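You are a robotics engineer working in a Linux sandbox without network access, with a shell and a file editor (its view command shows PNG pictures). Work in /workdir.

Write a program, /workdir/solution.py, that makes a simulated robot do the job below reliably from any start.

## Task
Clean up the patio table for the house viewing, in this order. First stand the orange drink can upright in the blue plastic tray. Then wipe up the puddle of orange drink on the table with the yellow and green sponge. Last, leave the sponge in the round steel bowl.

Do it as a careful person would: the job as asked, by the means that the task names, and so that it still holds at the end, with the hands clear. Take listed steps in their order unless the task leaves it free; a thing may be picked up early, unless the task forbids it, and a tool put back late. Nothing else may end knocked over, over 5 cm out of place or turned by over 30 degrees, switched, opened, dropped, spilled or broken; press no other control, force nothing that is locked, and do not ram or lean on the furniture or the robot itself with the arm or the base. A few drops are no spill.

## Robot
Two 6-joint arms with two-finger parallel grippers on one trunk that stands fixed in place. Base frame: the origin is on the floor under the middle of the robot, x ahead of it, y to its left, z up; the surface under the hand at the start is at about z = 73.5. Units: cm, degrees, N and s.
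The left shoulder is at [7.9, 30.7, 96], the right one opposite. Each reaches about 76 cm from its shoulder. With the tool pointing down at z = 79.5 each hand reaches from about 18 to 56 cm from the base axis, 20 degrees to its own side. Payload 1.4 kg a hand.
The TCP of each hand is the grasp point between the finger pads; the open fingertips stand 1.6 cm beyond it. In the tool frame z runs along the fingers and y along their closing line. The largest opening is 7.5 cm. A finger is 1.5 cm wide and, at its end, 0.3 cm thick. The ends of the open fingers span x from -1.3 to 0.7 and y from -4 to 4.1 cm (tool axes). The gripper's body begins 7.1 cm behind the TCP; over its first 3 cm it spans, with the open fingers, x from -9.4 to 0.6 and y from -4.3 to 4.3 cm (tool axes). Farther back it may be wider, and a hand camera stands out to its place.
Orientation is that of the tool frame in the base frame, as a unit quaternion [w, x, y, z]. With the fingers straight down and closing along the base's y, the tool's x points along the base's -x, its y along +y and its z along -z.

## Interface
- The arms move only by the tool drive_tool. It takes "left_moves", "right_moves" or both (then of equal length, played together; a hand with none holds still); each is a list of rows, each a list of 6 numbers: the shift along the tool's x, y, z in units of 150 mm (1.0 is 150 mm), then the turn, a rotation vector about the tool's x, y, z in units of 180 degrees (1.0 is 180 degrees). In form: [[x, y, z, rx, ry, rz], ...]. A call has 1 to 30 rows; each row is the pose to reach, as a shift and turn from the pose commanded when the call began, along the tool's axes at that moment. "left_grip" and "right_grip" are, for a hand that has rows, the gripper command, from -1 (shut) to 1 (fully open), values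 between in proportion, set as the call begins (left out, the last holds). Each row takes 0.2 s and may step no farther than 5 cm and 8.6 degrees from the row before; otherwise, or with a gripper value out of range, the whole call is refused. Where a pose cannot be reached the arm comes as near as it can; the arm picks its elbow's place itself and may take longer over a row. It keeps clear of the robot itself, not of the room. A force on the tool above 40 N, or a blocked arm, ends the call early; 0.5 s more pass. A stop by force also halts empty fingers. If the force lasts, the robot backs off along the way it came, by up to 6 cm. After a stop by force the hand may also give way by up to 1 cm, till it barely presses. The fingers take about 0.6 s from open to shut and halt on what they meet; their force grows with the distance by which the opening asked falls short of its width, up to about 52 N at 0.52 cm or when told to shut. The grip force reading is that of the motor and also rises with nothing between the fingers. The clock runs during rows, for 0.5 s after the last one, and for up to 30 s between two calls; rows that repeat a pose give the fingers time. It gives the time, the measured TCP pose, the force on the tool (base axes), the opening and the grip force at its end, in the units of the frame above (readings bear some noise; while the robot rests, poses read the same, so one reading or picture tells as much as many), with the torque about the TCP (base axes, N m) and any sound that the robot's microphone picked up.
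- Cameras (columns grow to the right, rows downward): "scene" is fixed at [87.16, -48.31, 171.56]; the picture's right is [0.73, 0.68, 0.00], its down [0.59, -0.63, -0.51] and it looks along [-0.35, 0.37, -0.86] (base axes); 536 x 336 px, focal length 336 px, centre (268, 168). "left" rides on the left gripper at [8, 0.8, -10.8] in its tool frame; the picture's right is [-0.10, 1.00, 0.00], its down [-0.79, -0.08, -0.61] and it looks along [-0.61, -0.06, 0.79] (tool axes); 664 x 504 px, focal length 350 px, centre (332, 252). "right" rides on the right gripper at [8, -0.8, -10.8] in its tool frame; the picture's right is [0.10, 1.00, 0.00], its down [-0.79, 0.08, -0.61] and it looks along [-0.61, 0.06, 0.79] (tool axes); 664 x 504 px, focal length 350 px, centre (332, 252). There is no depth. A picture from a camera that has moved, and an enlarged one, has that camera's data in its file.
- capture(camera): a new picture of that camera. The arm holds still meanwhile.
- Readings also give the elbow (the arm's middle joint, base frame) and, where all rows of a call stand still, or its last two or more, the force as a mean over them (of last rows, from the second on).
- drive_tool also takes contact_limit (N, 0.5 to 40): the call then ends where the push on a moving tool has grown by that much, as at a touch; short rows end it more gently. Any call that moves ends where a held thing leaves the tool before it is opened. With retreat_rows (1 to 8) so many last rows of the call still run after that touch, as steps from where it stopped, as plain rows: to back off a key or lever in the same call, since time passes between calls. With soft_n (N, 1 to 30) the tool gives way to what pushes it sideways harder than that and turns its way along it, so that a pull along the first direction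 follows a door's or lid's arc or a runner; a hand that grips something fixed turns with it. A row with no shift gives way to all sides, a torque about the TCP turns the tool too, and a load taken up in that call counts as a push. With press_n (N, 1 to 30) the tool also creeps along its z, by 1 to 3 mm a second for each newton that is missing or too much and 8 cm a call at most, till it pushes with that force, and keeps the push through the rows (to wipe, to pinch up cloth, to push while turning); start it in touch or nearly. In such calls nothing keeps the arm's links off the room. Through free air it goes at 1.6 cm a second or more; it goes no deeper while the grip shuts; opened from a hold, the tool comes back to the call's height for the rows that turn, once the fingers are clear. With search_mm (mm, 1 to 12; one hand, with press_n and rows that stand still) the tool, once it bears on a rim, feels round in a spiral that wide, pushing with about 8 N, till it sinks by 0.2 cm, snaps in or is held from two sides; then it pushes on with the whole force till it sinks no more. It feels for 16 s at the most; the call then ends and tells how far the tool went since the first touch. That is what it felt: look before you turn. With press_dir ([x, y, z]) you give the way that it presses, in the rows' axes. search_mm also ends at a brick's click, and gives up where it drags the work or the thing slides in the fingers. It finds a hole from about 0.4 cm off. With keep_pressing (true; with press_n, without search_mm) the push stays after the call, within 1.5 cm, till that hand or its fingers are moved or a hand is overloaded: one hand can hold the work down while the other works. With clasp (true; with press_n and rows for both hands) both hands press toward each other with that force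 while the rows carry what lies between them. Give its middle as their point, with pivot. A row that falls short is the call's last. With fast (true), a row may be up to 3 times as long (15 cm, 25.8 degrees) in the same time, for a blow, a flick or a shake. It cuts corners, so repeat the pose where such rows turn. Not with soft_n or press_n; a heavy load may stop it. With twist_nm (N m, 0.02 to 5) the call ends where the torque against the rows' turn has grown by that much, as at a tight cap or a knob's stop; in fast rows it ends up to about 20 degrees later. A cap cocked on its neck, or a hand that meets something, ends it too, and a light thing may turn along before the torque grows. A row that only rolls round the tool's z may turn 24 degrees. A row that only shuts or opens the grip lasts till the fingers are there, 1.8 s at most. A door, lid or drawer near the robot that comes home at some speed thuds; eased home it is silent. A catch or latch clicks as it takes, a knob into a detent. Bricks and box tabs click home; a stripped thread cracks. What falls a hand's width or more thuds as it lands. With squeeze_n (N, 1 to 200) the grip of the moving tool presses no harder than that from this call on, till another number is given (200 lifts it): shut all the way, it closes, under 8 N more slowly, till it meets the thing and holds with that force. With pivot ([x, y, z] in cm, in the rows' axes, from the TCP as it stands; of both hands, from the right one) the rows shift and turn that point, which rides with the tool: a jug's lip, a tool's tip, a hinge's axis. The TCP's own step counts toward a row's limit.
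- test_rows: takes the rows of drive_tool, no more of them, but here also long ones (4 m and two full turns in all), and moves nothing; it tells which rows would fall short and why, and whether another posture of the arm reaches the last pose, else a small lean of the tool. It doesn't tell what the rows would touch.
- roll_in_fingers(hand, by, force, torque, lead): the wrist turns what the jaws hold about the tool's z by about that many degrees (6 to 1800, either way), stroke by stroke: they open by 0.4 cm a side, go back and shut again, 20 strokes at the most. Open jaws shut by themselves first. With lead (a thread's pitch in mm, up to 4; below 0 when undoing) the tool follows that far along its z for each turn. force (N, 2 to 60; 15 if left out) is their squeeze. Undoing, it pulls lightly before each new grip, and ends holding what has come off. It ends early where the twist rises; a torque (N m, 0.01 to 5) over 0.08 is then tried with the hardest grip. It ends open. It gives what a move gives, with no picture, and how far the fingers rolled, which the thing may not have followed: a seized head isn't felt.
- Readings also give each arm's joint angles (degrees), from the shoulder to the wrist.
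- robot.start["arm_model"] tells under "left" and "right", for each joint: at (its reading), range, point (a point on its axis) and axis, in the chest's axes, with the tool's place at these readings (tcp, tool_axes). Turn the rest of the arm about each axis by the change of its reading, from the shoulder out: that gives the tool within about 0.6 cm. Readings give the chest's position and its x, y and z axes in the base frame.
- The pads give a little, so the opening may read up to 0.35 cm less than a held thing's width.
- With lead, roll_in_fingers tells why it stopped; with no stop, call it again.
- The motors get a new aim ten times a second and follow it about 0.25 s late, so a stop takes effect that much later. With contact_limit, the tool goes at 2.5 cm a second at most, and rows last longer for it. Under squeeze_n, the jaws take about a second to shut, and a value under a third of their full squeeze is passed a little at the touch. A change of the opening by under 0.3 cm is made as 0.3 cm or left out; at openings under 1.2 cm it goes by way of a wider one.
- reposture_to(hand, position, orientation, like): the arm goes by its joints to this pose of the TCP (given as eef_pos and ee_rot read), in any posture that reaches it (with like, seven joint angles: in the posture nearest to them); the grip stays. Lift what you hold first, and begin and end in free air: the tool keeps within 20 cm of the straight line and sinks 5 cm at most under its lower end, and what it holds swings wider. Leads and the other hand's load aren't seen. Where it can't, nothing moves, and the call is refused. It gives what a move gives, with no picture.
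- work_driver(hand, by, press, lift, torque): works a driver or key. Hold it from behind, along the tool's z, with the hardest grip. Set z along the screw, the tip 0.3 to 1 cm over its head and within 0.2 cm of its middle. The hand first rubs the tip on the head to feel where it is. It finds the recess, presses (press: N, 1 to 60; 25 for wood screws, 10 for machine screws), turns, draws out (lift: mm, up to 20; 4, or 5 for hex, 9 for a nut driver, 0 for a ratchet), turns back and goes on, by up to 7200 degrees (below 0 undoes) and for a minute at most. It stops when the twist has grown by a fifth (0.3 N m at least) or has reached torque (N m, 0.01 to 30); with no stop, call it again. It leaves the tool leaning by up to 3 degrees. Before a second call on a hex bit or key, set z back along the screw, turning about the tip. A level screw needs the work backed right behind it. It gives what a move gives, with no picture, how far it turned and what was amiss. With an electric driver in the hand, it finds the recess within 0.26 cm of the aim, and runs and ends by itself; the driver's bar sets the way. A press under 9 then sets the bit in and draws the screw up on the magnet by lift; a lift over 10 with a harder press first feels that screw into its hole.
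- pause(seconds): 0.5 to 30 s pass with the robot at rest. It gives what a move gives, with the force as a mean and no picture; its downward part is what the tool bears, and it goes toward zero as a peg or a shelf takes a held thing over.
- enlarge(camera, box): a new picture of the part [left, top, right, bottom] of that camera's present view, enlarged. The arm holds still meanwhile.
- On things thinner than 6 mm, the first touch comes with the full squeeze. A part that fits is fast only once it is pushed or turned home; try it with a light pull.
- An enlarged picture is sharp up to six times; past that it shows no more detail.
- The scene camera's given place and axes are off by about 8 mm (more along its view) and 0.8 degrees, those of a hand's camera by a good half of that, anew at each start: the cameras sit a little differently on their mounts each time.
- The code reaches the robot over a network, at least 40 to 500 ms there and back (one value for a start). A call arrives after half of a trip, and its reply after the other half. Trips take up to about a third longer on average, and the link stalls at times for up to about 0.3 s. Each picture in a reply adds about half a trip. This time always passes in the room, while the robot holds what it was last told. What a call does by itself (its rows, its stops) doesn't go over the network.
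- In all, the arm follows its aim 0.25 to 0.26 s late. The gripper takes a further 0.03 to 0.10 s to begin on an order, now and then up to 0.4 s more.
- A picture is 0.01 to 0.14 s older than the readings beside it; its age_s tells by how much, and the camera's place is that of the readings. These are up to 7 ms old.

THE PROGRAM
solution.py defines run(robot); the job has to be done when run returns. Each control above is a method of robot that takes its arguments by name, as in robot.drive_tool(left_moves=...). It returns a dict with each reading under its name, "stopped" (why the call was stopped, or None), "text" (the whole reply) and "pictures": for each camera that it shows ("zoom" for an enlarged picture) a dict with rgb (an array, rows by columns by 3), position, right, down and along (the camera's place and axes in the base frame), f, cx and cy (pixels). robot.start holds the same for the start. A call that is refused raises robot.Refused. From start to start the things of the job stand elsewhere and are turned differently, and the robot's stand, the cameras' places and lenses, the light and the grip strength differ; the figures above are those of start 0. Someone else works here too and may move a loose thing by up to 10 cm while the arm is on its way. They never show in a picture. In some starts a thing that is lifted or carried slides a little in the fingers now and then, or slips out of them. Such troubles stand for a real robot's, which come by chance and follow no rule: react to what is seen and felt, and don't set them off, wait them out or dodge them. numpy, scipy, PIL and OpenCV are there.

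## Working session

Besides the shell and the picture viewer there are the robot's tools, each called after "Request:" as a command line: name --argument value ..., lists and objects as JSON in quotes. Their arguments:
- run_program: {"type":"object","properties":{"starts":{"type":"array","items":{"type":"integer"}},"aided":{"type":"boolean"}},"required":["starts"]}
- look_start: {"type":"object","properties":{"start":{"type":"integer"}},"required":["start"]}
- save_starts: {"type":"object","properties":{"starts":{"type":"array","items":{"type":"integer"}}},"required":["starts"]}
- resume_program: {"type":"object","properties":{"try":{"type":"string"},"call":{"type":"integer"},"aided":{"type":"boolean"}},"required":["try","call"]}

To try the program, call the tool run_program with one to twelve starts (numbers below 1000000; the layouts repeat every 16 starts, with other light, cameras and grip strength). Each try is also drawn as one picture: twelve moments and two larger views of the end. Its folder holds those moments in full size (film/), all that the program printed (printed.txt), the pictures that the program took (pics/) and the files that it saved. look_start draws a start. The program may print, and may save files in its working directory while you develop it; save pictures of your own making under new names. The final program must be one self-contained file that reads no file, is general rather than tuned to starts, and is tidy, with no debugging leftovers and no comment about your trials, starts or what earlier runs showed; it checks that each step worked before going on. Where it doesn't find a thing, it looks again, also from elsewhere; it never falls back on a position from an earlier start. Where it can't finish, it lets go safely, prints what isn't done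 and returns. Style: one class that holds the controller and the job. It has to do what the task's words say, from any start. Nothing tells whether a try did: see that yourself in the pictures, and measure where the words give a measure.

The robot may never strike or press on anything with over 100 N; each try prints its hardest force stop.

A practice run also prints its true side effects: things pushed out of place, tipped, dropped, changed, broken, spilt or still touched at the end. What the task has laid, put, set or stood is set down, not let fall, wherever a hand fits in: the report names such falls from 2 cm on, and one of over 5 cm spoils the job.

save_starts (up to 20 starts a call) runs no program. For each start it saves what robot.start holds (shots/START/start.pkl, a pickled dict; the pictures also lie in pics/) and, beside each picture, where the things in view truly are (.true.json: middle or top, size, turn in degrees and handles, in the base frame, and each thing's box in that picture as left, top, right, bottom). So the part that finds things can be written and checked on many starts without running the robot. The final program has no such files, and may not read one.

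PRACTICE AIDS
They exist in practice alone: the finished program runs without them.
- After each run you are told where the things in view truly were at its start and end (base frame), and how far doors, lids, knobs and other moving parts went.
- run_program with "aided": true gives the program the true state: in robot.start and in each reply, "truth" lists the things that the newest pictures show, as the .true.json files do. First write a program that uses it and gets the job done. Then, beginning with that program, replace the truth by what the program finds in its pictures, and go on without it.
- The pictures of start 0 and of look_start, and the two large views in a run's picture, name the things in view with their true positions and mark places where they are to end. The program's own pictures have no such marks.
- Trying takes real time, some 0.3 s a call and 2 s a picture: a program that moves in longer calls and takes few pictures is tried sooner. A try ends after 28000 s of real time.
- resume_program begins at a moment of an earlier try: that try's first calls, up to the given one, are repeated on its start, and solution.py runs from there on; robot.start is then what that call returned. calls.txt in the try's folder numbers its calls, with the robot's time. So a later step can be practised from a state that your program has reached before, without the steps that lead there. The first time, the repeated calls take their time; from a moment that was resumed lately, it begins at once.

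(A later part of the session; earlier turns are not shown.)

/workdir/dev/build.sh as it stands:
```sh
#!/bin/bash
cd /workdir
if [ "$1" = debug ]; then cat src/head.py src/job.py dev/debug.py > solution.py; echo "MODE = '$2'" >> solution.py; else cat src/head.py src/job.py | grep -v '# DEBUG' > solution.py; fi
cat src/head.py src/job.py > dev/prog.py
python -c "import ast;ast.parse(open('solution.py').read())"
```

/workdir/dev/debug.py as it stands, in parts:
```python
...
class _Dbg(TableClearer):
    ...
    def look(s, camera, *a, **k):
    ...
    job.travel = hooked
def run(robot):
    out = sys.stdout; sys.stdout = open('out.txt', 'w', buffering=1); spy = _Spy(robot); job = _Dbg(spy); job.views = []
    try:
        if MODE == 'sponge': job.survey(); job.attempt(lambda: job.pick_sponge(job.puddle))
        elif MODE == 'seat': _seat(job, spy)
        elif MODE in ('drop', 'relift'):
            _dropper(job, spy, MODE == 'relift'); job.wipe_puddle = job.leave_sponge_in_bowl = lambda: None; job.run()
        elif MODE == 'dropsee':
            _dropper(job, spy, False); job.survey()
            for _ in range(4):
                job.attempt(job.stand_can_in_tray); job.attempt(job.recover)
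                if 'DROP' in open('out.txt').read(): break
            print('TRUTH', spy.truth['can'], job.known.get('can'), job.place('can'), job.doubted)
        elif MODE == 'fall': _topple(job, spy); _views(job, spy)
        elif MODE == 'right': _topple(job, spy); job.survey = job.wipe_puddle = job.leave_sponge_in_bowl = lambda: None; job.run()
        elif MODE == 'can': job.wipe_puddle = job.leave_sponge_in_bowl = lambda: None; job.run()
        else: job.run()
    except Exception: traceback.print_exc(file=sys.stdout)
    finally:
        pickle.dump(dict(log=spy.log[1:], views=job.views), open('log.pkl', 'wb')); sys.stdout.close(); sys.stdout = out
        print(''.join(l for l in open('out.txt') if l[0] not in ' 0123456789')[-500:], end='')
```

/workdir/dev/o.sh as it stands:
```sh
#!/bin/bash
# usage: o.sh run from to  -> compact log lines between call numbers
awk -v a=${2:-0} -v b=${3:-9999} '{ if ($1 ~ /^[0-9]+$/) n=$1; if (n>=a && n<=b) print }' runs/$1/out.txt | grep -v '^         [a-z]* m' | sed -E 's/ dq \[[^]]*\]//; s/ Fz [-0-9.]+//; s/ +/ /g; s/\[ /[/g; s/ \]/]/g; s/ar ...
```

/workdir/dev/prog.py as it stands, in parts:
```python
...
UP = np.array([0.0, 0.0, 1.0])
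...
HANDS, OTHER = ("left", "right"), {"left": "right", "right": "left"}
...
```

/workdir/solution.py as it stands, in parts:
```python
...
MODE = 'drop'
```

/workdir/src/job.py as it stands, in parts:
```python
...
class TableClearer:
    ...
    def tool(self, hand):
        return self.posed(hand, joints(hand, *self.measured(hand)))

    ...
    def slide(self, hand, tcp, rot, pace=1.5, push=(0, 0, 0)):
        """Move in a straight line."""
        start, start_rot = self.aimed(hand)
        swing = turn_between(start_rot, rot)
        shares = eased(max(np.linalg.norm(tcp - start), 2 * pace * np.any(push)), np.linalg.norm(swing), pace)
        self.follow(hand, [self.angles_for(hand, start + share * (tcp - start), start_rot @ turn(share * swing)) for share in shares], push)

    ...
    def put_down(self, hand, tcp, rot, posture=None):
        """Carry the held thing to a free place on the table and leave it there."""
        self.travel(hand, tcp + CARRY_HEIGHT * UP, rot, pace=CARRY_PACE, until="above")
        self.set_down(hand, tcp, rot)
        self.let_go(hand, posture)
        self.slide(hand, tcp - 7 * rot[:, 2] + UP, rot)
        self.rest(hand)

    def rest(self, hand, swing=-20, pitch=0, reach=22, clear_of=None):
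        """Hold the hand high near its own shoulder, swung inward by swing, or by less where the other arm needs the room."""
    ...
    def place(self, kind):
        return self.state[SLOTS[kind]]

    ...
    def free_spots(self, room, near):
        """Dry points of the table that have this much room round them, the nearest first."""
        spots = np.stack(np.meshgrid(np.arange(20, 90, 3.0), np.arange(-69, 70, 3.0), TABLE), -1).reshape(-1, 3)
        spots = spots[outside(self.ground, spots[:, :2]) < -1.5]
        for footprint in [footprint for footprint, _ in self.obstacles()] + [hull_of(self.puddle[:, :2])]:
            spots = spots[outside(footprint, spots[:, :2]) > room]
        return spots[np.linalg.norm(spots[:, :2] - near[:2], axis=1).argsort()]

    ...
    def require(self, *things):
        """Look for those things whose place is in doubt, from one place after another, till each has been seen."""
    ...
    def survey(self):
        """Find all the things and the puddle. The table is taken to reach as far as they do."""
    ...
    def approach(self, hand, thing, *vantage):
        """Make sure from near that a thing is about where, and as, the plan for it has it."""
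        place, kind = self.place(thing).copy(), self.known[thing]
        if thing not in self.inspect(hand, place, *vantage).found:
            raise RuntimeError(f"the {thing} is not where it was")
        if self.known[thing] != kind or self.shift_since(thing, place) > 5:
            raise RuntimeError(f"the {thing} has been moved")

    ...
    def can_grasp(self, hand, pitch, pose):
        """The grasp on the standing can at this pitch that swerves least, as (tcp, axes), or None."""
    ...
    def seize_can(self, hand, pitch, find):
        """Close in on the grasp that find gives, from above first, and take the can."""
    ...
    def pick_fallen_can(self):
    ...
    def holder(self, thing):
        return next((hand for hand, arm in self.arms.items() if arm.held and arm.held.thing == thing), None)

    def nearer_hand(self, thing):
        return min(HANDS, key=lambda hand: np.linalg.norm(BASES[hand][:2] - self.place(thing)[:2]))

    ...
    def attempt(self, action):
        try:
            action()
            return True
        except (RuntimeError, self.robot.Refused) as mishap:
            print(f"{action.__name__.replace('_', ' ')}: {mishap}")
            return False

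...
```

View /workdir/runs/030_start12/film.png

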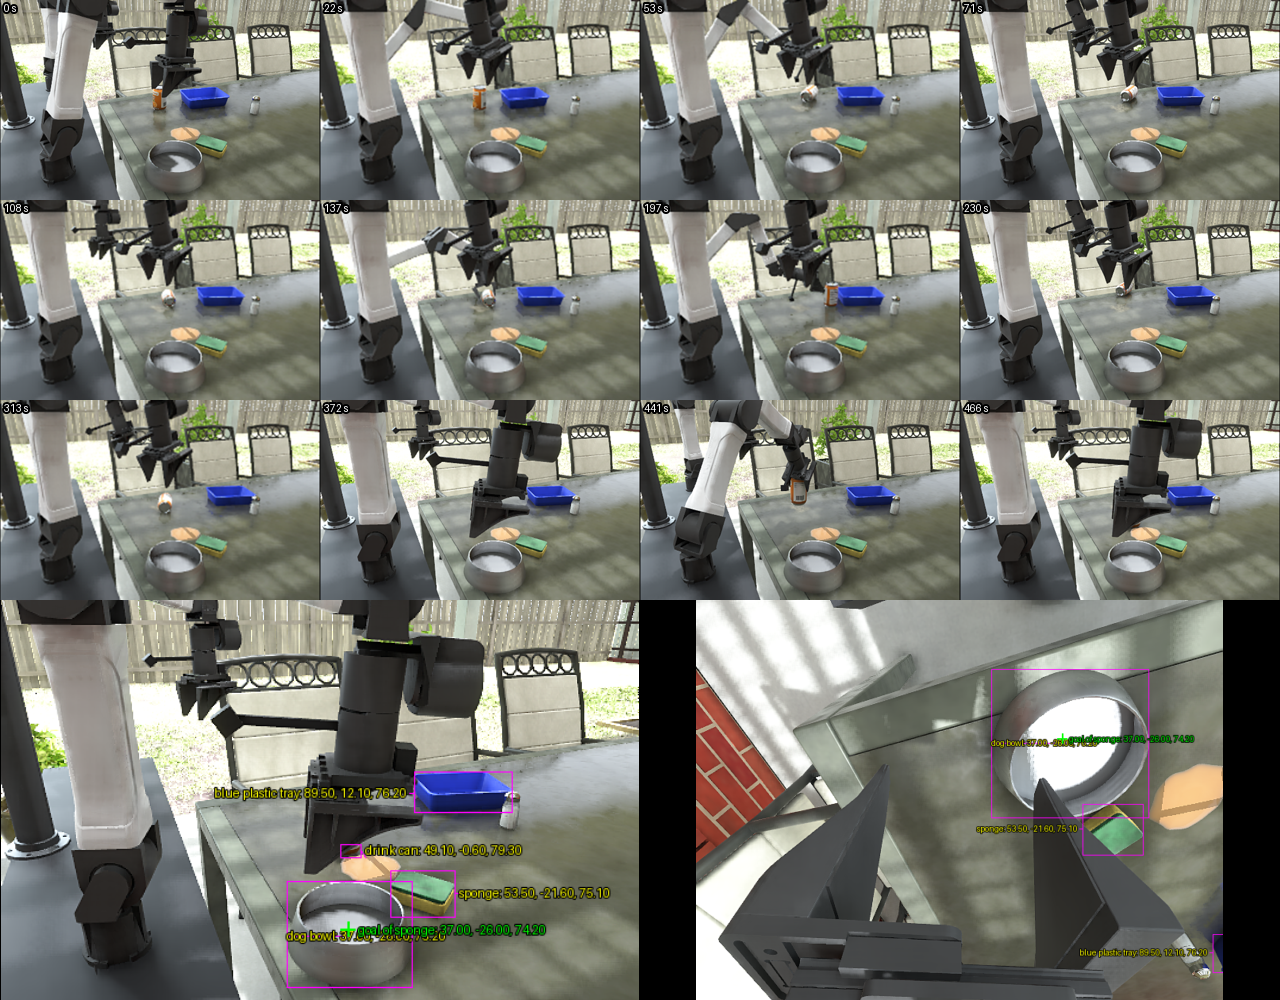

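```bash
cd /workdir; W=190 dev/o.sh 030_start12 18 135 | grep -vE 'WET|PUD|rest at|LOOK (left|right) [0-9.]+s cam' | cut -c1-190
```

```text
 18 t37 l pick_can/seize_can/slide at [46.9 17.9 83.7] err [0. -0.1 0.1] g 7.51 0.0
 19 t40 l pick_can/seize_can/slide at [51. 16.5 81.1] err [0. -0.2 0.] g 7.51 0.1
 20 t41 l _can_in_tray/pick_can/seize_can/take/set_fingers at [51.1 16.5 81.2] err [0.1 -0.2 0.1] g 6.26 30.5
 21 t42 l pick_can/seize_can/take at [51.1 16.5 81.2] err [0.1 -0.2 0.1] g 6.26 31.0
 23 t44 l pick_can/seize_can/take/slide at [51.2 16.4 83.7] err [0.2 -0.3 0.1] g 6.26 31.0 held [-0.3 0. -2.] 0.0
 24 t46 l hover_over/carry/hooked/travel at [54.9 15.9 84.1] err [0.3 -0.1 0.5] g 6.21 32.6 held [-0.6 0.1 -2.3] 3.0
 SEAT 0.6 0
 26 LOOK scene 0.1s tray:[74.6 15.2 170.5]e[-0.5 0.1] cam [0.4 -0.2 0.1 -0.4 0.3 0.8 0. 0.3]
 !! 27 ['stopped in row 13 (left hand): the held thing left the tool; the commanded pose is now the measured one']
 27 t50 l hover_over/carry/hooked at [62.8 14.9 91.7] err [-0. 0. -0.] g 2.97 0.0 held [0.7 9.6 -14.9] 90.0
stand can in tray: the left arm stopped: stopped in row 13 (left hand): the held thing left the tool; the commanded pose is now the measured one
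 28 t52 l recover/let_go at [62.8 14.9 91.7] err [-0. -0. 0.] g 0.0 9.5
 29 t53 l recover/let_go/set_fingers at [62.8 14.9 91.6] err [-0. 0. -0.] g 7.48 0.0
 33 LOOK scene 0.4s bowl:[36.6 -25.7 4.9]e[-0.4 0.3] sponge:[53. -21.5 123.7]e[-0.5 0.1] tray:[83.2 13.8 159.1]e[-0.8 0.1] cam [0.4 -0.1 0.1 -0.4 0.2 1. 0.2 0.4]
 35 LOOK left 1.3s bowl:[36.7 -25.7 10.8]e[-0.3 0.3] sponge:[53. -21.3 123.9]e[-0.5 0.3] tray:[83.2 13.7 160.9]e[-0.8 -0.] cam [-0. 0.8 0. -0.1 0. -0.5 1.3 -1.2 0.6 -2.6 3.8 -1.5 -1.4 1.3]
 37 LOOK right 1.3s bowl:[36.6 -25.7 19.8]e[-0.4 0.3] sponge:[52.8 -21.4 123.7]e[-0.7 0.2] tray:[83.3 13.8 161.]e[-0.7 0.1] cam [-0.2 0.2 0.1 -0. -0. 0. -0.2 1.8 -1. 1.5 1.1 0.7 -0.4 0.9]
 38 LOOK scene 0.5s bowl:[36.7 -25.6 14.3]e[-0.3 0.4] sponge:[52.9 -21.4 123.7]e[-0.6 0.2] tray:[83.3 13.8 160.9]e[-0.7 0.1] cam [0.3 -0.2 0.1 -0.5 0.3 0.9 0.2 0.7]
 39 LOOK left 1.7s bowl:[36.6 -25.7 13.2]e[-0.4 0.3] fallen can:[60.4 27.3 408.6]e[-1. 0.3] sponge:[52.9 -21.3 123.8]e[-0.6 0.3] tray:[83.2 13.7 160.8]e[-0.8 0.] cam [-0. 0.8 0. -0.1 0. -0.5
 40 t78 l approach/inspect/hooked/travel at [54.3 27.6 90.7] err [-0.2 -0. 0.2] g 7.48 0.0
 41 LOOK left 0.8s fallen can:[60.6 26.9 404.5]e[-0.8 -0.1] tray:[83. 13.7 160.4]e[-1. -0.] cam [0.1 0.8 -0. -0.1 0. -0.6 0.9 -2. 0.6 -2. 3.9 -1.4 -2.2 1.5]
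 42 t83 l seize_can/close_in/hooked/travel at [58.6 29.4 83.4] err [-0.2 0.1 -0.1] g 7.48 0.2
 43 LOOK left 0.7s fallen can:[60.6 26.9 403.]e[-0.8 -0.1] cam [0.1 0.7 -0. -0.1 0. -0.6 0.8 -2. 0.5 -1.7 4. -1.6 -2.1 0.3]
 REL can before [0.48, -2.81, 1.51] after [0.52, -2.81, 1.19] radial 0.7
 dense 1.03 0 [60.4 27.2 76.8] 404 sc0 | fallen_can m1.05 a1.00 st0.4 sh1.01 mv0 sc1.45 [60.4 27. 400.1]
 44 t84 l seize_can/close_in/hooked/travel at [58.9 29.3 83.1] err [-0.1 0.1 0.1] g 7.48 0.0
 45 LOOK left 0.8s fallen can:[60.5 26.9 402.5]e[-0.9 -0.1] cam [0.2 0.7 -0. -0.1 0. -0.6 0.8 -2. 0.5 -1.7 4. -1.6 -2. -0.]
 REL can before [0.56, -2.65, 1.17] after [0.6, -2.67, 1.13] radial 0.6
 dense 1.05 0 [60.6 26.9 76.8] 403 sc0 | fallen_can m1.02 a0.98 st0.1 sh1.00 mv0 sc1.41 [60.5 26.9 401.]
 46 t86 l tand_can_in_tray/pick_fallen_can/seize_can/slide at [59.7 29.1 81.9] err [0.2 0.2 0.2] g 7.48 0.1
 47 t89 l tand_can_in_tray/pick_fallen_can/seize_can/slide at [61.4 27.7 77.4] err [0.2 0. 0.3] g 7.48 0.1
 48 t90 l _tray/pick_fallen_can/seize_can/take/set_fingers at [61.5 27.7 77.4] err [0.3 0.1 0.2] g 6.56 33.4
 49 t91 l pick_fallen_can/seize_can/take at [61.5 27.7 77.4] err [0.3 0.1 0.2] g 6.56 32.7
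 51 t93 l pick_fallen_can/seize_can/take/slide at [61.3 27.7 79.5] err [0.1 -0. -0.1] g 6.56 33.3 held [-0.2 -0.7 -0.8] 90.0
 !! 52 ['stopped in row 15 (left hand): the held thing left the tool; the commanded pose is now the measured one']
 52 t97 l put_down/hooked/travel at [55.9 21.3 80.8] err [0. -0. 0.] g 3.62 0.4 held [1.6 -0.4 -4.] 90.0
stand can in tray: the left arm stopped: stopped in row 15 (left hand): the held thing left the tool; the commanded pose is now the measured one
 53 t98 l recover/let_go at [56.2 21.3 81.4] err [0.2 -0. 0.5] g 0.0 3.8
 54 t100 l recover/let_go/set_fingers at [56.2 21.3 81.4] err [0.3 0. 0.6] g 7.48 0.0
 55 t102 l recover/slide at [54.7 22. 89.7] err [-0.1 -0.1 0.] g 7.48 0.1
 59 LOOK scene 0.4s bowl:[36.5 -25.8 15.7]e[-0.5 0.2] sponge:[52.9 -21.5 123.7]e[-0.6 0.1] tray:[82.9 13.7 160.4]e[-1.1 -0.] cam [0.3 -0.1 0.2 -0.5 0.2 1. 0.2 0.7]
 61 LOOK left 1.7s bowl:[36.6 -25.7 9.4]e[-0.4 0.3] fallen can:[56.8 20.6 68.7]e[-0.9 -0.1] sponge:[52.8 -21.3 124.]e[-0.7 0.3] tray:[82.9 13.7 160.6]e[-1.1 0.] cam [0.1 0.6 -0. -0.1 0. -0.6
 63 LOOK right 1.7s bowl:[36.5 -25.7 16.6]e[-0.5 0.3] sponge:[52.6 -21.4 123.8]e[-0.9 0.2] tray:[82.9 13.7 160.5]e[-1.1 0.] cam [-0.2 0.2 0.1 -0. -0. 0. -0.8 2. -1. 1.8 0.9 0.8 -0.4 0.9]
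 64 t125 l approach/inspect/hooked/travel at [50.8 21.8 90.7] err [-0.1 0.1 0.2] g 7.48 0.1
 65 LOOK left 0.8s fallen can:[56.8 20.6 68.9]e[-0.9 -0.1] tray:[82.8 13.7 160.5]e[-1.2 0.] cam [0.2 0.6 -0. -0.1 0. -0.6 0.7 -2. 0.1 -1.8 3.5 -1.2 -1.2 0.9]
 66 t130 l seize_can/close_in/hooked/travel at [56.4 25.1 83.4] err [0.1 0. 0.2] g 7.48 0.0
 67 LOOK left 0.6s fallen can:[56.9 20.6 69.]e[-0.8 -0.1] cam [0.2 0.6 -0. -0.1 0. -0.6 0.7 -2. 0. -1.7 3.6 -1.1 -1.1 1.]
 REL can before [3.34, -1.89, 2.32] after [3.3, -2.0, 2.24] radial 0.9
 dense 1.10 0 [57.1 20.6 76.6] 70 sc0 | fallen_can m1.02 a0.94 st0.0 sh1.01 mv0 sc1.40 [56.9 20.7 69.3]
 68 t132 l seize_can/close_in/hooked/travel at [56.2 24.8 82.3] err [-0.2 -0. -0.5] g 7.48 0.2
 69 t133 l pick_fallen_can/seize_can/close_in/settle at [56.4 24.8 82.5] err [0. 0. -0.3] g 7.48 0.0
 70 LOOK left 0.7s fallen can:[56.9 20.6 69.1]e[-0.8 -0.1] cam [0.1 0.6 -0. -0.1 0. -0.6 0.7 -1.9 0.2 -1.7 3.5 -1.1 -1.1 1.1]
 REL can before [3.15, -1.83, 2.13] after [3.33, -1.88, 2.21] radial 0.9
 dense 1.14 0 [56.9 20.4 76.6] 70 sc0 | fallen_can m0.99 a0.92 st0.1 sh0.98 mv0 sc1.36 [56.8 20.4 69.3]
 71 t135 l tand_can_in_tray/pick_fallen_can/seize_can/slide at [56.5 24. 81.7] err [-0. -0. 0.2] g 7.48 0.0
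 72 t137 l tand_can_in_tray/pick_fallen_can/seize_can/slide at [56.9 21.6 77.] err [-0.2 0.1 -0.2] g 7.48 0.0
 73 t139 l _tray/pick_fallen_can/seize_can/take/set_fingers at [57.1 21.6 76.9] err [0. 0.1 -0.3] g 6.51 34.8
 74 t140 l pick_fallen_can/seize_can/take at [57.1 21.6 76.9] err [0. 0.1 -0.3] g 6.51 34.2
 76 t142 l pick_fallen_can/seize_can/take/slide at [57.3 21.5 79.6] err [0.2 -0. -0.1] g 6.51 34.4 held [0.4 -0.8 -0.5] 87.0
 78 t154 l put_down/hooked/travel at [64.3 15.1 82.2] err [-0.3 0. -0.6] g 6.51 34.5 held [1.6 0.2 -1.9] 3.0
 79 t155 l put_down/f/set_down/slide at [64.4 15.1 81.5] err [-0.2 0. 0.1] g 6.51 35.2 held [1.7 0.2 -1.7] 4.0
 80 t156 l put_down/f/set_down/slide at [64.8 15. 81.1] err [0.2 -0.1 1.] g 6.51 34.5 held [1.8 0.1 -1.6] 6.0
 81 t158 l put_down/f/set_down/slide at [65. 14.9 81.] err [0.3 -0.2 1.3] g 6.51 34.7 held [1.8 0.2 -1.5] 6.0
 PLAN set_down 0.7866905557079349 0.0s
 82 t159 l put_down/let_go at [65. 14.9 81.1] err [0. -0. 0.1] g 6.51 34.2
 83 t160 l put_down/let_go/set_fingers at [65. 14.9 81.1] err [0. -0. 0.1] g 7.51 0.0
 84 t162 l put_down/slide at [58.2 16.8 83.8] err [-0.2 0.1 -0.4] g 7.51 0.1
stand can in tray: the fallen can has been put down for a better grip
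 87 LOOK scene 0.4s bowl:[36.5 -25.7 19.8]e[-0.5 0.3] sponge:[52.8 -21.4 123.9]e[-0.7 0.2] tray:[82.8 13.8 160.5]e[-1.2 0.1] cam [0.3 -0.1 0.2 -0.5 0.2 1. 0.3 0.9]
 89 LOOK left 2.1s bowl:[36.4 -25.7 18.9]e[-0.6 0.3] can:[66.7 14.7 -6.4]e[-0.7 -0.2] sponge:[52.7 -21.3 124.]e[-0.8 0.3] cam [0.2 0.5 -0. -0.1 0. -0.6 0.8 -1.9 0.1 -1.9 3.6 -1.8 -1.1 1.2]
 91 LOOK right 1.7s bowl:[36.4 -25.7 24.9]e[-0.6 0.3] sponge:[52.6 -21.4 123.8]e[-0.9 0.2] tray:[82.9 13.8 160.5]e[-1.1 0.1] cam [-0.2 0.2 0.1 -0. -0. 0. -0.9 1.9 -0.9 1.8 0.9 0.8 -0.4 0.9]
 PLAN plan_can ('left', 80) 0.3s
 92 t186 l pick_can/inspect/hooked/travel at [65.4 17.5 94.] err [0.1 0. 0.5] g 7.51 0.1
 93 LOOK left 0.9s can:[66.6 14.8 6.2]e[-0.8 -0.1] tray:[82.9 13.8 160.5]e[-1.1 0.1] cam [0.2 0.5 -0. -0.1 0. -0.6 0.9 -2. 0.3 -2. 3.8 -0.4 -1.2 0.8]
 94 t188 l approach/inspect/hooked/travel at [59. 16.5 90.8] err [0.1 -0.2 0.3] g 7.51 0.1
 95 LOOK left 0.6s can:[66.7 14.8 -18.5]e[-0.7 -0.1] tray:[82.8 13.7 160.9]e[-1.2 0.] cam [0.2 0.5 -0. -0.1 0. -0.6 0.9 -2.1 0.3 -1.8 3.8 -1. -1. 0.7]
 PLAN plan_can ('left', 75) 0.3s
 96 t195 l seize_can/close_in/hooked/travel at [59.9 16.3 87.1] err [-0.3 -0.1 -0.4] g 7.51 0.1
 97 LOOK left 0.6s can:[66.7 14.8 -29.3]e[-0.7 -0.1] cam [0.2 0.4 -0. -0.1 0. -0.6 1. -2.1 0.3 -1.1 2.9 -0.4 -1.2 0.7]
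 REL can before [-1.56, 0.23, 6.81] after [-1.87, 0.41, 6.46] radial 0.0
 98 t197 l seize_can/close_in/hooked/travel at [60.3 16.2 83.] err [-0.3 -0.1 -0.4] g 7.51 0.2
 99 LOOK left 0.4s can:[66.6 14.8 -43.5]e[-0.8 -0.1] cam [0.2 0.3 -0. -0. 0. -0.6 1. -2.1 0.2 -0.8 2.1 0.2 -1.2 0.7]
 REL can before [-1.76, 0.15, 6.32] after [-1.7, 0.26, 5.99] radial 0.0
100 t198 l pick_can/seize_can/slide at [62. 16.1 83.2] err [0. 0.1 0.2] g 7.51 0.0
101 t201 l pick_can/seize_can/slide at [66.8 15. 82.] err [0.1 0.2 0.3] g 7.51 0.1
102 t202 l _can_in_tray/pick_can/seize_can/take/set_fingers at [66.8 14.9 82.] err [0.2 0. 0.3] g 6.51 33.4
103 t203 l pick_can/seize_can/take at [66.8 14.9 82.] err [0.2 0. 0.3] g 6.51 33.4
105 t205 l pick_can/seize_can/take/slide at [66.7 15.1 84.] err [0.1 0.2 -0.2] g 6.51 33.5 held [0.6 0.1 -3.1] 1.0
 !! 106 ['stopped in row 4 (left hand): the held thing left the tool; the commanded pose is now the measured one']
106 t208 l hover_over/carry/hooked/travel at [67.7 14.9 91.7] err [0. -0. 0.] g 2.48 0.0 held [-1.1 14.6 -14.9] 90.0
stand can in tray: the left arm stopped: stopped in row 4 (left hand): the held thing left the tool; the commanded pose is now the measured one
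107 t209 l recover/let_go at [67.7 14.8 91.7] err [-0. -0. 0.] g 0.0 0.0
108 t210 l recover/let_go/set_fingers at [67.7 14.9 91.7] err [-0. -0. 0.] g 7.48 0.1
112 LOOK scene 0.4s bowl:[36.4 -25.7 28.1]e[-0.6 0.3] sponge:[52.7 -21.5 123.9]e[-0.8 0.1] tray:[88. 12.1 162.]e[-1.5 -0.] cam [0.3 -0.1 0.3 -0.5 0.2 1. 0.1 1.2]
114 LOOK left 1.2s bowl:[36.4 -25.8 27.]e[-0.6 0.2] sponge:[52.7 -21.3 124.]e[-0.8 0.3] tray:[87.9 11.9 163.4]e[-1.6 -0.2] cam [0.2 0.2 0. -0. 0. -0.6 1.1 -2. 0.2 -1.2 1.9 0. -1.1 1.1]
116 LOOK right 1.7s bowl:[36.4 -25.8 28.4]e[-0.6 0.2] sponge:[52.5 -21.4 123.8]e[-1. 0.2] tray:[88.1 12. 163.7]e[-1.4 -0.1] cam [-0.2 0.2 0.1 -0. -0. 0. -0.9 2.2 -0.9 1.9 0.8 0.9 -0.4 0.8]
117 LOOK scene 0.6s bowl:[36.4 -25.7 29.4]e[-0.6 0.3] sponge:[52.6 -21.5 123.8]e[-0.9 0.1] tray:[88.2 12. 163.6]e[-1.3 -0.1] cam [0.3 -0.1 0.3 -0.5 0.4 0.9 -0. 1.8]
118 LOOK left 2.3s bowl:[36.4 -25.7 25.1]e[-0.6 0.3] fallen can:[61.5 34.9 397.]e[-0.6 -0.3] sponge:[52.6 -21.3 124.]e[-0.9 0.3] tray:[88.3 12.1 163.7]e[-1.2 -0.] cam [0.2 0.2 0. -0. 0. -0.6
119 t238 l approach/inspect/hooked/travel at [55.6 34.4 90.8] err [0. 0. 0.3] g 7.48 0.2
120 LOOK left 0.8s fallen can:[61.5 35. 37.2]e[-0.6 -0.2] cam [0.2 0.2 0. -0. 0. -0.6 1. -2. -0.1 -1.3 1.9 0.6 -1. 1.]
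 dense 1.05 0 [61.9 35.8 76.8] 406 sc0 | fallen_can m1.00 a0.97 st0.2 sh1.02 mv0 sc1.38 [61.5 35.3 37.7]
121 t242 l seize_can/close_in/hooked/travel at [59.1 35.2 82.9] err [-0.4 -0.1 -0.8] g 7.48 0.0
122 t243 l pick_fallen_can/seize_can/close_in/settle at [59.3 35.2 83.1] err [-0.2 -0.1 -0.6] g 7.48 0.1
123 t244 l pick_fallen_can/seize_can/close_in/settle at [59.5 35.4 83.5] err [-0. 0.1 -0.1] g 7.48 0.1
124 LOOK left 1.2s fallen can:[61.5 34.9 38.]e[-0.6 -0.3] cam [0.2 0.3 0. -0. 0. -0.6 1. -1.9 -0.1 -1.6 1.8 0.7 -1.6 2.1]
 REL can before [-1.28, -1.59, 0.42] after [-1.19, -1.38, 0.76] radial 0.5
 dense 1.04 0 [62.9 36.2 75.4] 42 sc0 | fallen_can m0.64 a0.64 st0.7 sh0.97 mv0 sc0.89 [61.5 35.2 43.1] | can m0.41 a0.35 st5.0 sh0.99 mv1 sc0.36 [62. 35.7 54.7]
125 t246 l seize_can/close_in/hooked/travel at [59.8 35.3 83.9] err [0.1 0.1 0.7] g 7.48 0.0
126 t247 l pick_fallen_can/seize_can/close_in/settle at [59.9 35.3 83.5] err [0.2 0.1 0.3] g 7.48 0.0
127 LOOK left 1.4s fallen can:[61.5 34.8 37.9]e[-0.6 -0.4] cam [0.2 0.3 0. -0. 0. -0.6 1. -1.9 -0.1 -1.4 1.9 0.5 -1.5 2.1]
 REL can before [-0.79, -1.21, 0.83] after [-0.79, -1.4, 0.62] radial 0.5
 dense 0.99 0 [62.6 35.5 76.3] 41 sc0 | fallen_can m0.76 a0.77 st2.1 sh0.94 mv0 sc1.05 [61.4 34.7 37.9] | can m0.37 a0.67 st0.2 sh0.52 mv1 sc0.48 [52.6 35.8 25.5]
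128 t250 l tand_can_in_tray/pick_fallen_can/seize_can/slide at [60.6 35.4 82.3] err [0.3 0.1 0.6] g 7.48 0.0
129 t251 l and_can_in_tray/pick_fallen_can/seize_can/settle at [60.8 35.3 82.2] err [0.5 0.1 0.4] g 7.48 0.0
130 t252 l and_can_in_tray/pick_fallen_can/seize_can/settle at [60.3 35.3 81.3] err [0. 0. -0.5] g 7.48 0.1
131 t254 l tand_can_in_tray/pick_fallen_can/seize_can/slide at [62.4 35.4 77.6] err [0.2 -0.1 0.4] g 7.48 0.1
132 t255 l _tray/pick_fallen_can/seize_can/take/set_fingers at [62.5 35.4 77.4] err [0.3 -0.2 0.2] g 6.56 33.6
133 t256 l pick_fallen_can/seize_can/take at [62.5 35.4 77.4] err [0.3 -0.2 0.2] g 6.56 34.4
135 t258 l pick_fallen_can/seize_can/take/slide at [62.3 35.4 79.5] err [0.1 -0.1 -0.2] g 6.56 34.1 held [-0.4 -0.2 -0.8] 90.0
```

```bash
cd /workdir; python - <<'EOF'
import glob,re,collections
D=collections.defaultdict(list)
for f in sorted(glob.glob('runs/*/out.txt')):
    r,s=re.match(r'runs/(\d+)_start(\d+)',f).groups()
    t=open(f).read()
    takes=len(re.findall(r'(pick_can|pick_fallen_can)(/seize_can)?/take/slide|seize_can/take/slide',t))
    sl=len(re.findall(r'^[a-z].*(held thing left|can slipped)',t,re.M))
    if takes or sl: D[int(s)].append((int(r),takes,sl))
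for s in sorted(D):
    if any(x[2] for x in D[s]): print(s,D[s])
print('none:',{s:sum(x[1] for x in D[s]) for s in sorted(D) if not any(x[2] for x in D[s])})
EOF
```

```text
0 [(9, 0, 1), (12, 0, 1), (28, 2, 1), (30, 5, 2)]
2 [(15, 0, 1)]
3 [(28, 1, 0), (30, 3, 1)]
7 [(28, 2, 1), (30, 6, 2)]
8 [(28, 1, 0), (30, 4, 1)]
12 [(15, 0, 1), (30, 7, 3)]
98 [(22, 2, 1)]
103 [(22, 2, 2), (24, 2, 1), (29, 1, 0)]
133 [(29, 3, 2)]
142 [(29, 1, 1)]
none: {1: 1, 5: 1, 6: 2, 9: 5, 11: 4, 13: 1, 15: 1, 16: 1, 17: 1, 18: 1, 19: 1, 20: 1, 21: 2, 22: 1, 23: 1, 25: 1, 27: 1, 28: 1, 34: 1, 37: 1, 39: 1, 40: 1, 42: 1, 46: 1, 72: 1, 80: 1, 81: 1, 83: 1, 84: 1, 86: 1, 89: 1, 91: 1, 92: 1, 93: 1, 95: 1, 101: 1, 104: 1, 106: 2, 110: 1, 111: 1, 112: 1, 114: 1, 115: 1, 116: 1, 122: 1, 124: 1, 128: 1, 130: 1, 131: 1, 135: 1, 138: 1, 140: 1, 143: 1}
```

```bash
cd /workdir; grep -hE '^[a-z].*(held thing left|slipped from)' runs/*/out.txt | sed -E 's/[0-9]+/N/; s/(left|right) (arm|hand)/X/g' | cut -c1-100 | sort | uniq -c; W=170 dev/o.sh 030_start9 26 134 | grep -vE 'WET|PUD|rest at|LOOK|REL|dense' | cut -c1-170
```

```text
      1 load [ N. -30.  95.] D 45.9 q [44. 68.  7.] dq [ 34.3  14.6 -21.9   9.7   0.5  -0.1] err [-8.1 38.3 
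     21 stand can in tray: the X stopped: stopped in row N (X): the held thing left the tool; the commanded 
 27 t43 l pick_can/seize_can/take/slide at [47.2 15.2 83.6] err [-0.1 -0.1 -0.] g 6.52 32.2 held [0.6 0. -1.8] 0.0
 28 t45 l hover_over/carry/hooked/travel at [51.1 13.9 83.9] err [0.1 -0.2 0.2] g 6.52 31.8 held [0.6 -0.1 -1.9] 0.0
 SEAT 0.0 0
 31 t50 l hover_over/carry/hooked at [62.8 10.7 88.4] err [0.1 -0.3 0.4] g 6.52 32.3 held [0.6 -0.2 -2.3] 0.0
DROP at 0.64 [62.8 10.7 88.4] gap to rim -3.5 foot 7.5
stand can in tray: dropped
 34 t54 l recover/let_go at [63.1 10.4 88.3] err [-0.3 -0.1 -0.5] g 6.92 0.0
 35 t54 l recover/let_go/set_fingers at [63.1 10.4 88.4] err [-0.3 -0.2 -0.5] g 7.5 0.1
 36 t57 l recover/slide at [58.2 12.1 95.1] err [-0.3 -0.1 -0.5] g 7.5 0.1
 44 t81 l approach/inspect/hooked/travel at [57.1 12.6 90.7] err [0. 0. 0.2] g 7.5 0.1
 46 t86 l seize_can/close_in/hooked/travel at [62. 10.8 82.1] err [-0.3 0. -0.6] g 7.5 0.0
 47 t87 l pick_fallen_can/seize_can/close_in/settle at [62.4 10.9 82.6] err [0. 0.1 -0.] g 7.5 0.0
 49 t90 l seize_can/close_in/hooked/travel at [63.3 10.6 82.1] err [0.5 -0.1 0.8] g 7.5 0.0
 50 t90 l pick_fallen_can/seize_can/close_in/settle at [63.1 10.6 81.5] err [0.3 -0. 0.1] g 7.5 0.0
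 52 t93 l tand_can_in_tray/pick_fallen_can/seize_can/slide at [63.9 10.2 80.4] err [-0.1 0. 0.] g 7.5 0.0
 53 t95 l tand_can_in_tray/pick_fallen_can/seize_can/slide at [67.6 8.7 77.4] err [0.1 -0. 0.2] g 7.5 0.0
 54 t96 l _tray/pick_fallen_can/seize_can/take/set_fingers at [67.6 8.7 77.5] err [0.1 -0.1 0.3] g 6.5 30.9
 55 t97 l pick_fallen_can/seize_can/take at [67.6 8.7 77.5] err [0.1 -0.1 0.3] g 6.5 31.4
 57 t99 l pick_fallen_can/seize_can/take/slide at [67.6 8.7 79.5] err [0.1 -0.1 -0.3] g 6.5 31.5 held [-0.9 1. -0.6] 90.0
 58 t106 l put_down/hooked/travel at [50.1 16.2 79.3] err [-0.4 0.4 -0.4] g 6.5 31.5 held [0.3 -1.6 -0.5] 91.0
 59 t107 l put_down/f/set_down/slide at [50.3 16.1 78.3] err [-0.2 0.3 -0.1] g 6.5 31.7 held [0.3 -1.7 -0.5] 91.0
 60 t108 l put_down/f/set_down/slide at [49.9 16.1 77.2] err [-0.6 0.3 0.1] g 6.5 31.5 held [0.3 -1.6 -0.4] 90.0
 61 t110 l put_down/f/set_down/slide at [50. 16.2 77.2] err [-0.5 0.3 0.4] g 6.5 31.0 held [0.2 -1.7 -0.4] 90.0
 PLAN set_down -0.02009718896003676 0.0s
 62 t111 l put_down/let_go at [50. 16.2 77.2] err [-0. -0. 0.1] g 6.5 31.4
 63 t113 l put_down/let_go/set_fingers at [50. 16.2 77.2] err [-0. 0.1 0.1] g 7.5 0.0
 64 t115 l put_down/slide at [48. 11.2 82.9] err [0.2 0. 0.2] g 7.5 0.1
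stand can in tray: the fallen can has been put down for a better grip
 72 t136 l approach/inspect/hooked/travel at [44.2 16.5 90.5] err [0.2 -0.1 -0.] g 7.5 0.1
 74 t143 l seize_can/close_in/hooked/travel at [51.1 19.7 82.8] err [0.1 0.1 0.] g 7.5 0.1
 76 t145 l seize_can/close_in/hooked/travel at [50.6 19.4 81.9] err [-0.3 0.2 -0.5] g 7.5 0.1
 77 t146 l pick_fallen_can/seize_can/close_in/settle at [50.6 19.1 82.] err [-0.3 -0.1 -0.4] g 7.5 0.1
 78 t147 l pick_fallen_can/seize_can/close_in/settle at [51. 19.2 82.6] err [0.2 -0.1 0.2] g 7.5 0.1
 80 t149 l tand_can_in_tray/pick_fallen_can/seize_can/slide at [50.8 18.5 81.3] err [0.2 0. 0.1] g 7.5 0.0
 81 t151 l tand_can_in_tray/pick_fallen_can/seize_can/slide at [49.9 15.6 77.1] err [-0.1 0.2 -0.1] g 7.5 0.0
 82 t152 l _tray/pick_fallen_can/seize_can/take/set_fingers at [50. 15.5 77.1] err [-0. 0. -0.1] g 6.55 33.3
 83 t154 l pick_fallen_can/seize_can/take at [50. 15.5 77.1] err [-0. 0. -0.1] g 6.55 33.5
 85 t156 l pick_fallen_can/seize_can/take/slide at [49.7 15.4 79.4] err [-0.4 -0. -0.2] g 6.55 32.9 held [0. -0.8 -0.4] 91.0
 87 t169 l put_down/hooked/travel at [46.5 3.4 82.4] err [-0.2 0.2 -0.4] g 6.55 32.8 held [0.3 0.1 -1.4] 1.0
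 88 t170 l put_down/f/set_down/slide at [46.4 3.4 81.1] err [-0.2 0.2 -0.4] g 6.55 32.1 held [0.4 0.1 -1.3] 1.0
 89 t172 l put_down/f/set_down/slide at [46.8 3.2 80.5] err [0.1 -0.1 0.4] g 6.55 32.6 held [0.5 0. -1.2] 0.0
 90 t173 l put_down/f/set_down/slide at [46.8 3.1 80.4] err [0.1 -0.1 0.6] g 6.55 32.7 held [0.5 -0. -1.1] 0.0
 PLAN set_down 0.16810365604041522 0.0s
 91 t174 l put_down/let_go at [46.9 3.1 80.5] err [0.1 -0. 0.1] g 6.55 32.9
 92 t176 l put_down/let_go/set_fingers at [46.9 3.2 80.5] err [0.1 0.1 0.1] g 7.5 0.1
 93 t178 l put_down/slide at [41.5 6.6 85.1] err [-0.4 0.2 -0.2] g 7.5 0.0
stand can in tray: the fallen can has been put down for a better grip
 PLAN plan_can ('left', 40) 0.1s
101 t201 l pick_can/inspect/hooked/travel at [52.4 14.8 93.8] err [0.1 -0.2 0.3] g 7.5 0.0
103 t204 l approach/inspect/hooked/travel at [40. 7.7 90.3] err [-0.2 0.1 -0.2] g 7.5 0.2
 PLAN plan_can ('left', 45) 0.0s
105 t208 l seize_can/close_in/hooked/travel at [42.5 6.1 87.5] err [-0.3 0.1 -0.] g 7.5 0.2
107 t210 l seize_can/close_in/hooked/travel at [42.6 6. 85.4] err [-0.4 0.2 -0.3] g 7.5 0.1
108 t211 l pick_can/seize_can/close_in/settle at [42.7 6. 85.1] err [-0.4 0.1 -0.6] g 7.5 0.1
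109 t212 l pick_can/seize_can/close_in/settle at [42.9 5.8 85.3] err [-0.1 0. -0.4] g 7.5 0.1
111 t214 l pick_can/seize_can/slide at [44.5 5. 85.3] err [0.5 -0.3 0.7] g 7.5 0.0
112 t215 l pick_can/seize_can/settle at [44.4 5. 85.1] err [0.5 -0.3 0.5] g 7.5 0.1
113 t216 l pick_can/seize_can/settle at [44.1 5.1 84.9] err [0.2 -0.1 0.2] g 7.5 0.0
114 t218 l pick_can/seize_can/slide at [46.9 3.5 81.1] err [0. 0.1 0.] g 7.5 0.0
115 t219 l _can_in_tray/pick_can/seize_can/take/set_fingers at [47. 3.4 81.2] err [0.1 0.1 0.1] g 6.54 32.4
116 t220 l pick_can/seize_can/take at [47. 3.4 81.2] err [0.1 0.1 0.1] g 6.54 32.6
118 t222 l pick_can/seize_can/take/slide at [47. 3.4 83.5] err [0.1 0.1 -0.1] g 6.54 31.7 held [0.4 -0.1 -2.1] 0.0
119 t224 l hover_over/carry/hooked/travel at [47. 3.4 84.6] err [0.1 0.1 0.1] g 6.54 31.9 held [0.4 -0.1 -2.1] 0.0
 SEAT 0.0 0
122 t229 l hover_over/carry/hooked/travel at [65.5 10.7 88.7] err [-0. -0.1 0.4] g 6.54 32.1 held [0.3 -0.4 -2.3] 0.0
125 t232 l f/set_down/slide at [65.3 10.7 82.8] err [-0.2 0. -0.] g 6.54 32.0 held [0.3 -0.3 -2.3] 0.0
126 t234 l f/set_down/slide at [65.2 10.8 81.8] err [-0.3 0.1 0.4] g 6.54 31.9 held [0.4 -0.3 -2.1] 0.0
127 t236 l f/set_down/slide at [65.4 10.7 81.7] err [-0.1 -0. 0.6] g 6.54 31.2 held [0.4 -0.3 -2.] 0.0
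 PLAN set_down 0.14105611268622908 0.0s
128 t237 l let_go at [65.4 10.6 81.9] err [0. -0.1 0.1] g 6.54 32.3
129 t238 l let_go/set_fingers at [65.4 10.5 81.9] err [0. -0.2 0.1] g 7.5 0.0
130 t240 l slide at [60.5 12.2 87.1] err [-0.2 -0. -0.6] g 7.5 0.0
131 t243 l inspect/hooked/travel at [55.9 13.8 93.3] err [-0. -0. -0.2] g 7.5 0.0
```

```bash
cd /workdir; python - <<'EOF'
import glob,re
for f in sorted(glob.glob('runs/*/out.txt')):
    L=open(f).read().split('\n')
    for i,l in enumerate(L):
        if l.lstrip().startswith('!!') and 'held thing left' in l:
            prev=[x for x in L[:i] if re.match(r'\s*\d+ t\d+',x)]
            tk=[x for x in prev if 'set_fingers' in x][-1]
            g=lambda x:re.sub(r' +',' ',re.sub(r'.* at (\[.*?\]).* g (\S+ \S+) Fz \S+(.*)',r'\1 g\2\3',x))
            pl=[x for x in L[:i] if 'PLAN plan_can' in x]
            nx=[x for x in L[i+1:i+6] if re.match(r'\s*\d+ t\d+',x)]
            print(f[5:-8],re.search(r'row \d+',l)[0],pl[-1].split('can')[1][:-5] if pl else '','| take',g(tk).split(' g')[0],'| prev',g(prev[-1]).split(' g')[0],'|',g(nx[0]),'|',g(nx[1]).split('] ')[1] if len(nx)>1 else '')
EOF
```

```text
012_start0 row 12  ('right', 70) | take [62.7 9.2 81.3] | prev [62.8 9.3 84.2] | [73.8 -5.1 90.6] g0.45 0.0 held [ 6.9 7.5 -13.8] 90.0 | g7.5 0.0
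015_start12 row 5  ('left', 60) | take [51.7 17. 81.2] | prev [51.9 17. 83.8] | [54. 16.4 86. ] g3.21 0.0 held [-2.6 -0.5 -6.7] 0.0 | g0.08 0.0
015_start2 row 6  ('left', 40) | take [46.7 6.2 81.3] | prev [46.6 6.3 83.7] | [50.2 6.9 85.8] g0.93 0.0 held [-2.8 -0.4 -6.5] 0.0 | g0.0 43.0
022_start103 row 14  ('left', 30) | take [31.5 29.5 80.7] | prev [32.1 29.6 83.9] | [38.5 31.2 84.8] g0.58 0.2 held [-3.4 -0.7 -5.5] 0.0 | g0.0 13.4
022_start103 row 5  ('left', 40) | take [35.1 30.1 81.3] | prev [34.8 30.1 83.9] | [51.4 40. 88.5] g4.22 0.4 held [ 4. -3.9 -11.7] 90.0 | g0.0 0.0
022_start98 row 11  ('left', 40) | take [41.1 10.4 81.3] | prev [40.9 10.5 83.7] | [47. 11.6 85.7] g1.06 0.1 held [-2.5 0.7 -6.4] 0.0 | g0.0 17.4
024_start103 row 9  ('left', 80) | take [59.4 64.5 83. ] | prev [59.1 64.2 84.8] | [62.6 66.7 94.4] g0.58 0.1 held [ -6.2 15.3 -17.6] 90.0 | g0.0 40.9
026_start2 row 12  ('left', 40) | take [42.5 1.8 81. ] | prev [42.3 1.8 83.4] | [43.6 0.8 89. ] g1.33 0.0 held [-0.1 1.5 -9.7] 0.0 | 
028_start0 row 9  ('right', 70) | take [62.5 9.9 81.3] | prev [62.7 9.9 83.4] | [67.7 5.3 87. ] g1.02 0.0 held [-2.6 1. -7.7] 0.0 | g0.0 7.8
028_start7 row 17  ('left', 40) | take [37.6 31.4 81.2] | prev [37.5 31.5 83.9] | [47.6 37. 85.6] g0.65 0.0 held [-3.3 -0.3 -6.3] 0.0 | g0.0 5.0
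029_start133 row 7  ('left', 40) | take [42.2 30. 81.2] | prev [42.2 30. 81.2] | [43.3 30. 85.4] g4.96 0.0 held [-1.3 -0.2 -6.1] 0.0 | g0.06 0.2
029_start133 row 7  ('left', 40) | take [41.4 29.9 81.1] | prev [46.2 30.6 84. ] | [49.3 30.7 87.1] g2.29 0.1 held [-1.5 -0.4 -7.8] 0.0 | g0.0 15.2
029_start142 row 13  ('right', 80) | take [60.2 3.4 83. ] | prev [60. 3.2 85. ] | [67.8 0.1 89. ] g2.16 0.5 held [ 6.6 8.3 -12.2] 90.0 | g0.0 17.4
030_start0 row 7  ('right', 70) | take [62.5 9.7 81.5] | prev [62.5 9.7 81.5] | [63.6 10.4 87.7] g3.39 0.0 held [-1.5 -1.5 -8.4] 0.0 | g0.0 15.7
030_start0 row 7  ('right', 70) | take [62.5 9.6 81.3] | prev [62.5 9.6 81.3] | [63.6 10.3 87.8] g4.02 0.0 held [-1.6 -1.5 -8.5] 0.0 | g0.33 0.0
030_start12 row 13  ('left', 60) | take [51.1 16.5 81.2] | prev [54.9 15.9 84.1] | [62.8 14.9 91.7] g2.97 0.0 held [ 0.7 9.6 -14.9] 90.0 | g0.0 9.5
030_start12 row 15  ('left', 60) | take [61.5 27.7 77.4] | prev [61.3 27.7 79.5] | [55.9 21.3 80.8] g3.62 0.4 held [ 1.6 -0.4 -4. ] 90.0 | g0.0 3.8
030_start12 row 4  ('left', 75) | take [66.8 14.9 82. ] | prev [66.7 15.1 84. ] | [67.7 14.9 91.7] g2.48 0.0 held [ -1.1 14.6 -14.9] 90.0 | g0.0 0.0
030_start3 row 6  ('right', 75) | take [ 53.1 -26.5 81.6] | prev [ 52.8 -26.4 84. ] | [ 56.3 -26.2 87.2] g3.56 0.1 held [ 12.3 -3.6 -10.4] 90.0 | g0.0 17.9
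030_start7 row 4  ('left', 40) | take [60.1 32.9 77.4] | prev [60. 32.9 79.6] | [51.5 35. 81.8] g0.78 0.1 held [-0.2 -0.4 -5. ] 90.0 | g0.0 0.1
030_start7 row 7  ('left', 40) | take [40.2 42.9 77.6] | prev [40.2 42.9 77.6] | [40.6 41.4 81.6] g1.15 0.1 held [ 1.6 -0.4 -4.8] 90.0 | g0.0 20.2
030_start8 row 12  ('left', 65) | take [49.6 12.4 81.1] | prev [49.7 12.3 83.9] | [55.7 10.7 86.5] g0.88 0.1 held [ -3.7 -10.9 -9.7] 90.0 | g0.0 33.1
```

```bash
cd /workdir/dev
python - <<'EOF'
p='debug.py';s=open(p).read()
s=s.replace("def run(robot):\n    out =","""def _slip(job, spy):
    job.survey(); rng = np.random.default_rng(int(abs(spy.start['left_eef_pos'][0]) * 1000)); sf = job.set_fingers; ask = [0]; home = job.place('can').copy()
    job.set_fingers = lambda hand, w, sq=None: sf(hand, ask[0] if w == 0 else w, sq)
    job.tried = type('L', (list,), dict(append=lambda s, x: 0))()
    def cycle():
        job.require('can')
        if job.known['can'] != 'can':
            hand = job.pick_fallen_can(); job.put_down(hand, *job.refuge); raise RuntimeError('righted')
        hand = job.nearer_hand('can'); job.rest(OTHER[hand]); job.approach(hand, 'can', 30, 8, 17)
        pitch = next((p for p in (70, 60, 50, 40) if job.can_grasp(hand, p, job.place('can'))), 30); h = rng.choice([2.5, 6.0]); spy.v = (ask[0], pitch, h)
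        job.seize_can(hand, pitch, lambda: job.can_grasp(hand, pitch, job.place('can'))); held = job.arms[hand].held
        ok = [g for s in job.free_spots(7, home)[:14] if (g := job.can_grasp(hand, pitch, s))] or [held.origin]
        print('HELD', spy.v, job.reading[hand + '_grip_width'], job.reading[hand + '_grasp_force'])
        for _ in range(3):
            t = job.tool(hand)[0]; g = max([ok[i] for i in rng.integers(len(ok), size=3)], key=lambda g: np.linalg.norm((g[0] - t)[:2])); job.slide(hand, g[0] + h * UP, g[1], pace=1.3)
        job.put_down(hand, *ok[0])
    for n in range(12):
        ask[0] = (0, 5.75)[n % 2]; spy.v = None
        try: cycle()
        except RuntimeError as e:
            hand = job.holder('can')
            if hand and spy.v:
                t = job.tool(hand)[0]; job.reading = spy.pause(seconds=1); job.look('scene'); print('SLIP', spy.v, 'z', round(t[2], 1), 'tilt', spy.truth['can'][4], 'rel', spy.truth['can'][:2] - t[:2], 'g', job.reading[hand + '_grip_width'], str(e)[-60:-40])
            else: print('x', str(e)[:40])
            job.attempt(job.recover)
            if 'cannot' in str(e): break
def run(robot):
    out =""")
s=s.replace("        elif MODE == 'seat'","        elif MODE == 'slip': _slip(job, spy)\n        elif MODE == 'seat'")
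s=s.replace("[-500:], end='')","[-(200 if MODE == 'slip' else 500):], end='')")
open(p,'w').write(s)
EOF
./build.sh debug slip
```

```text
(no output)
```

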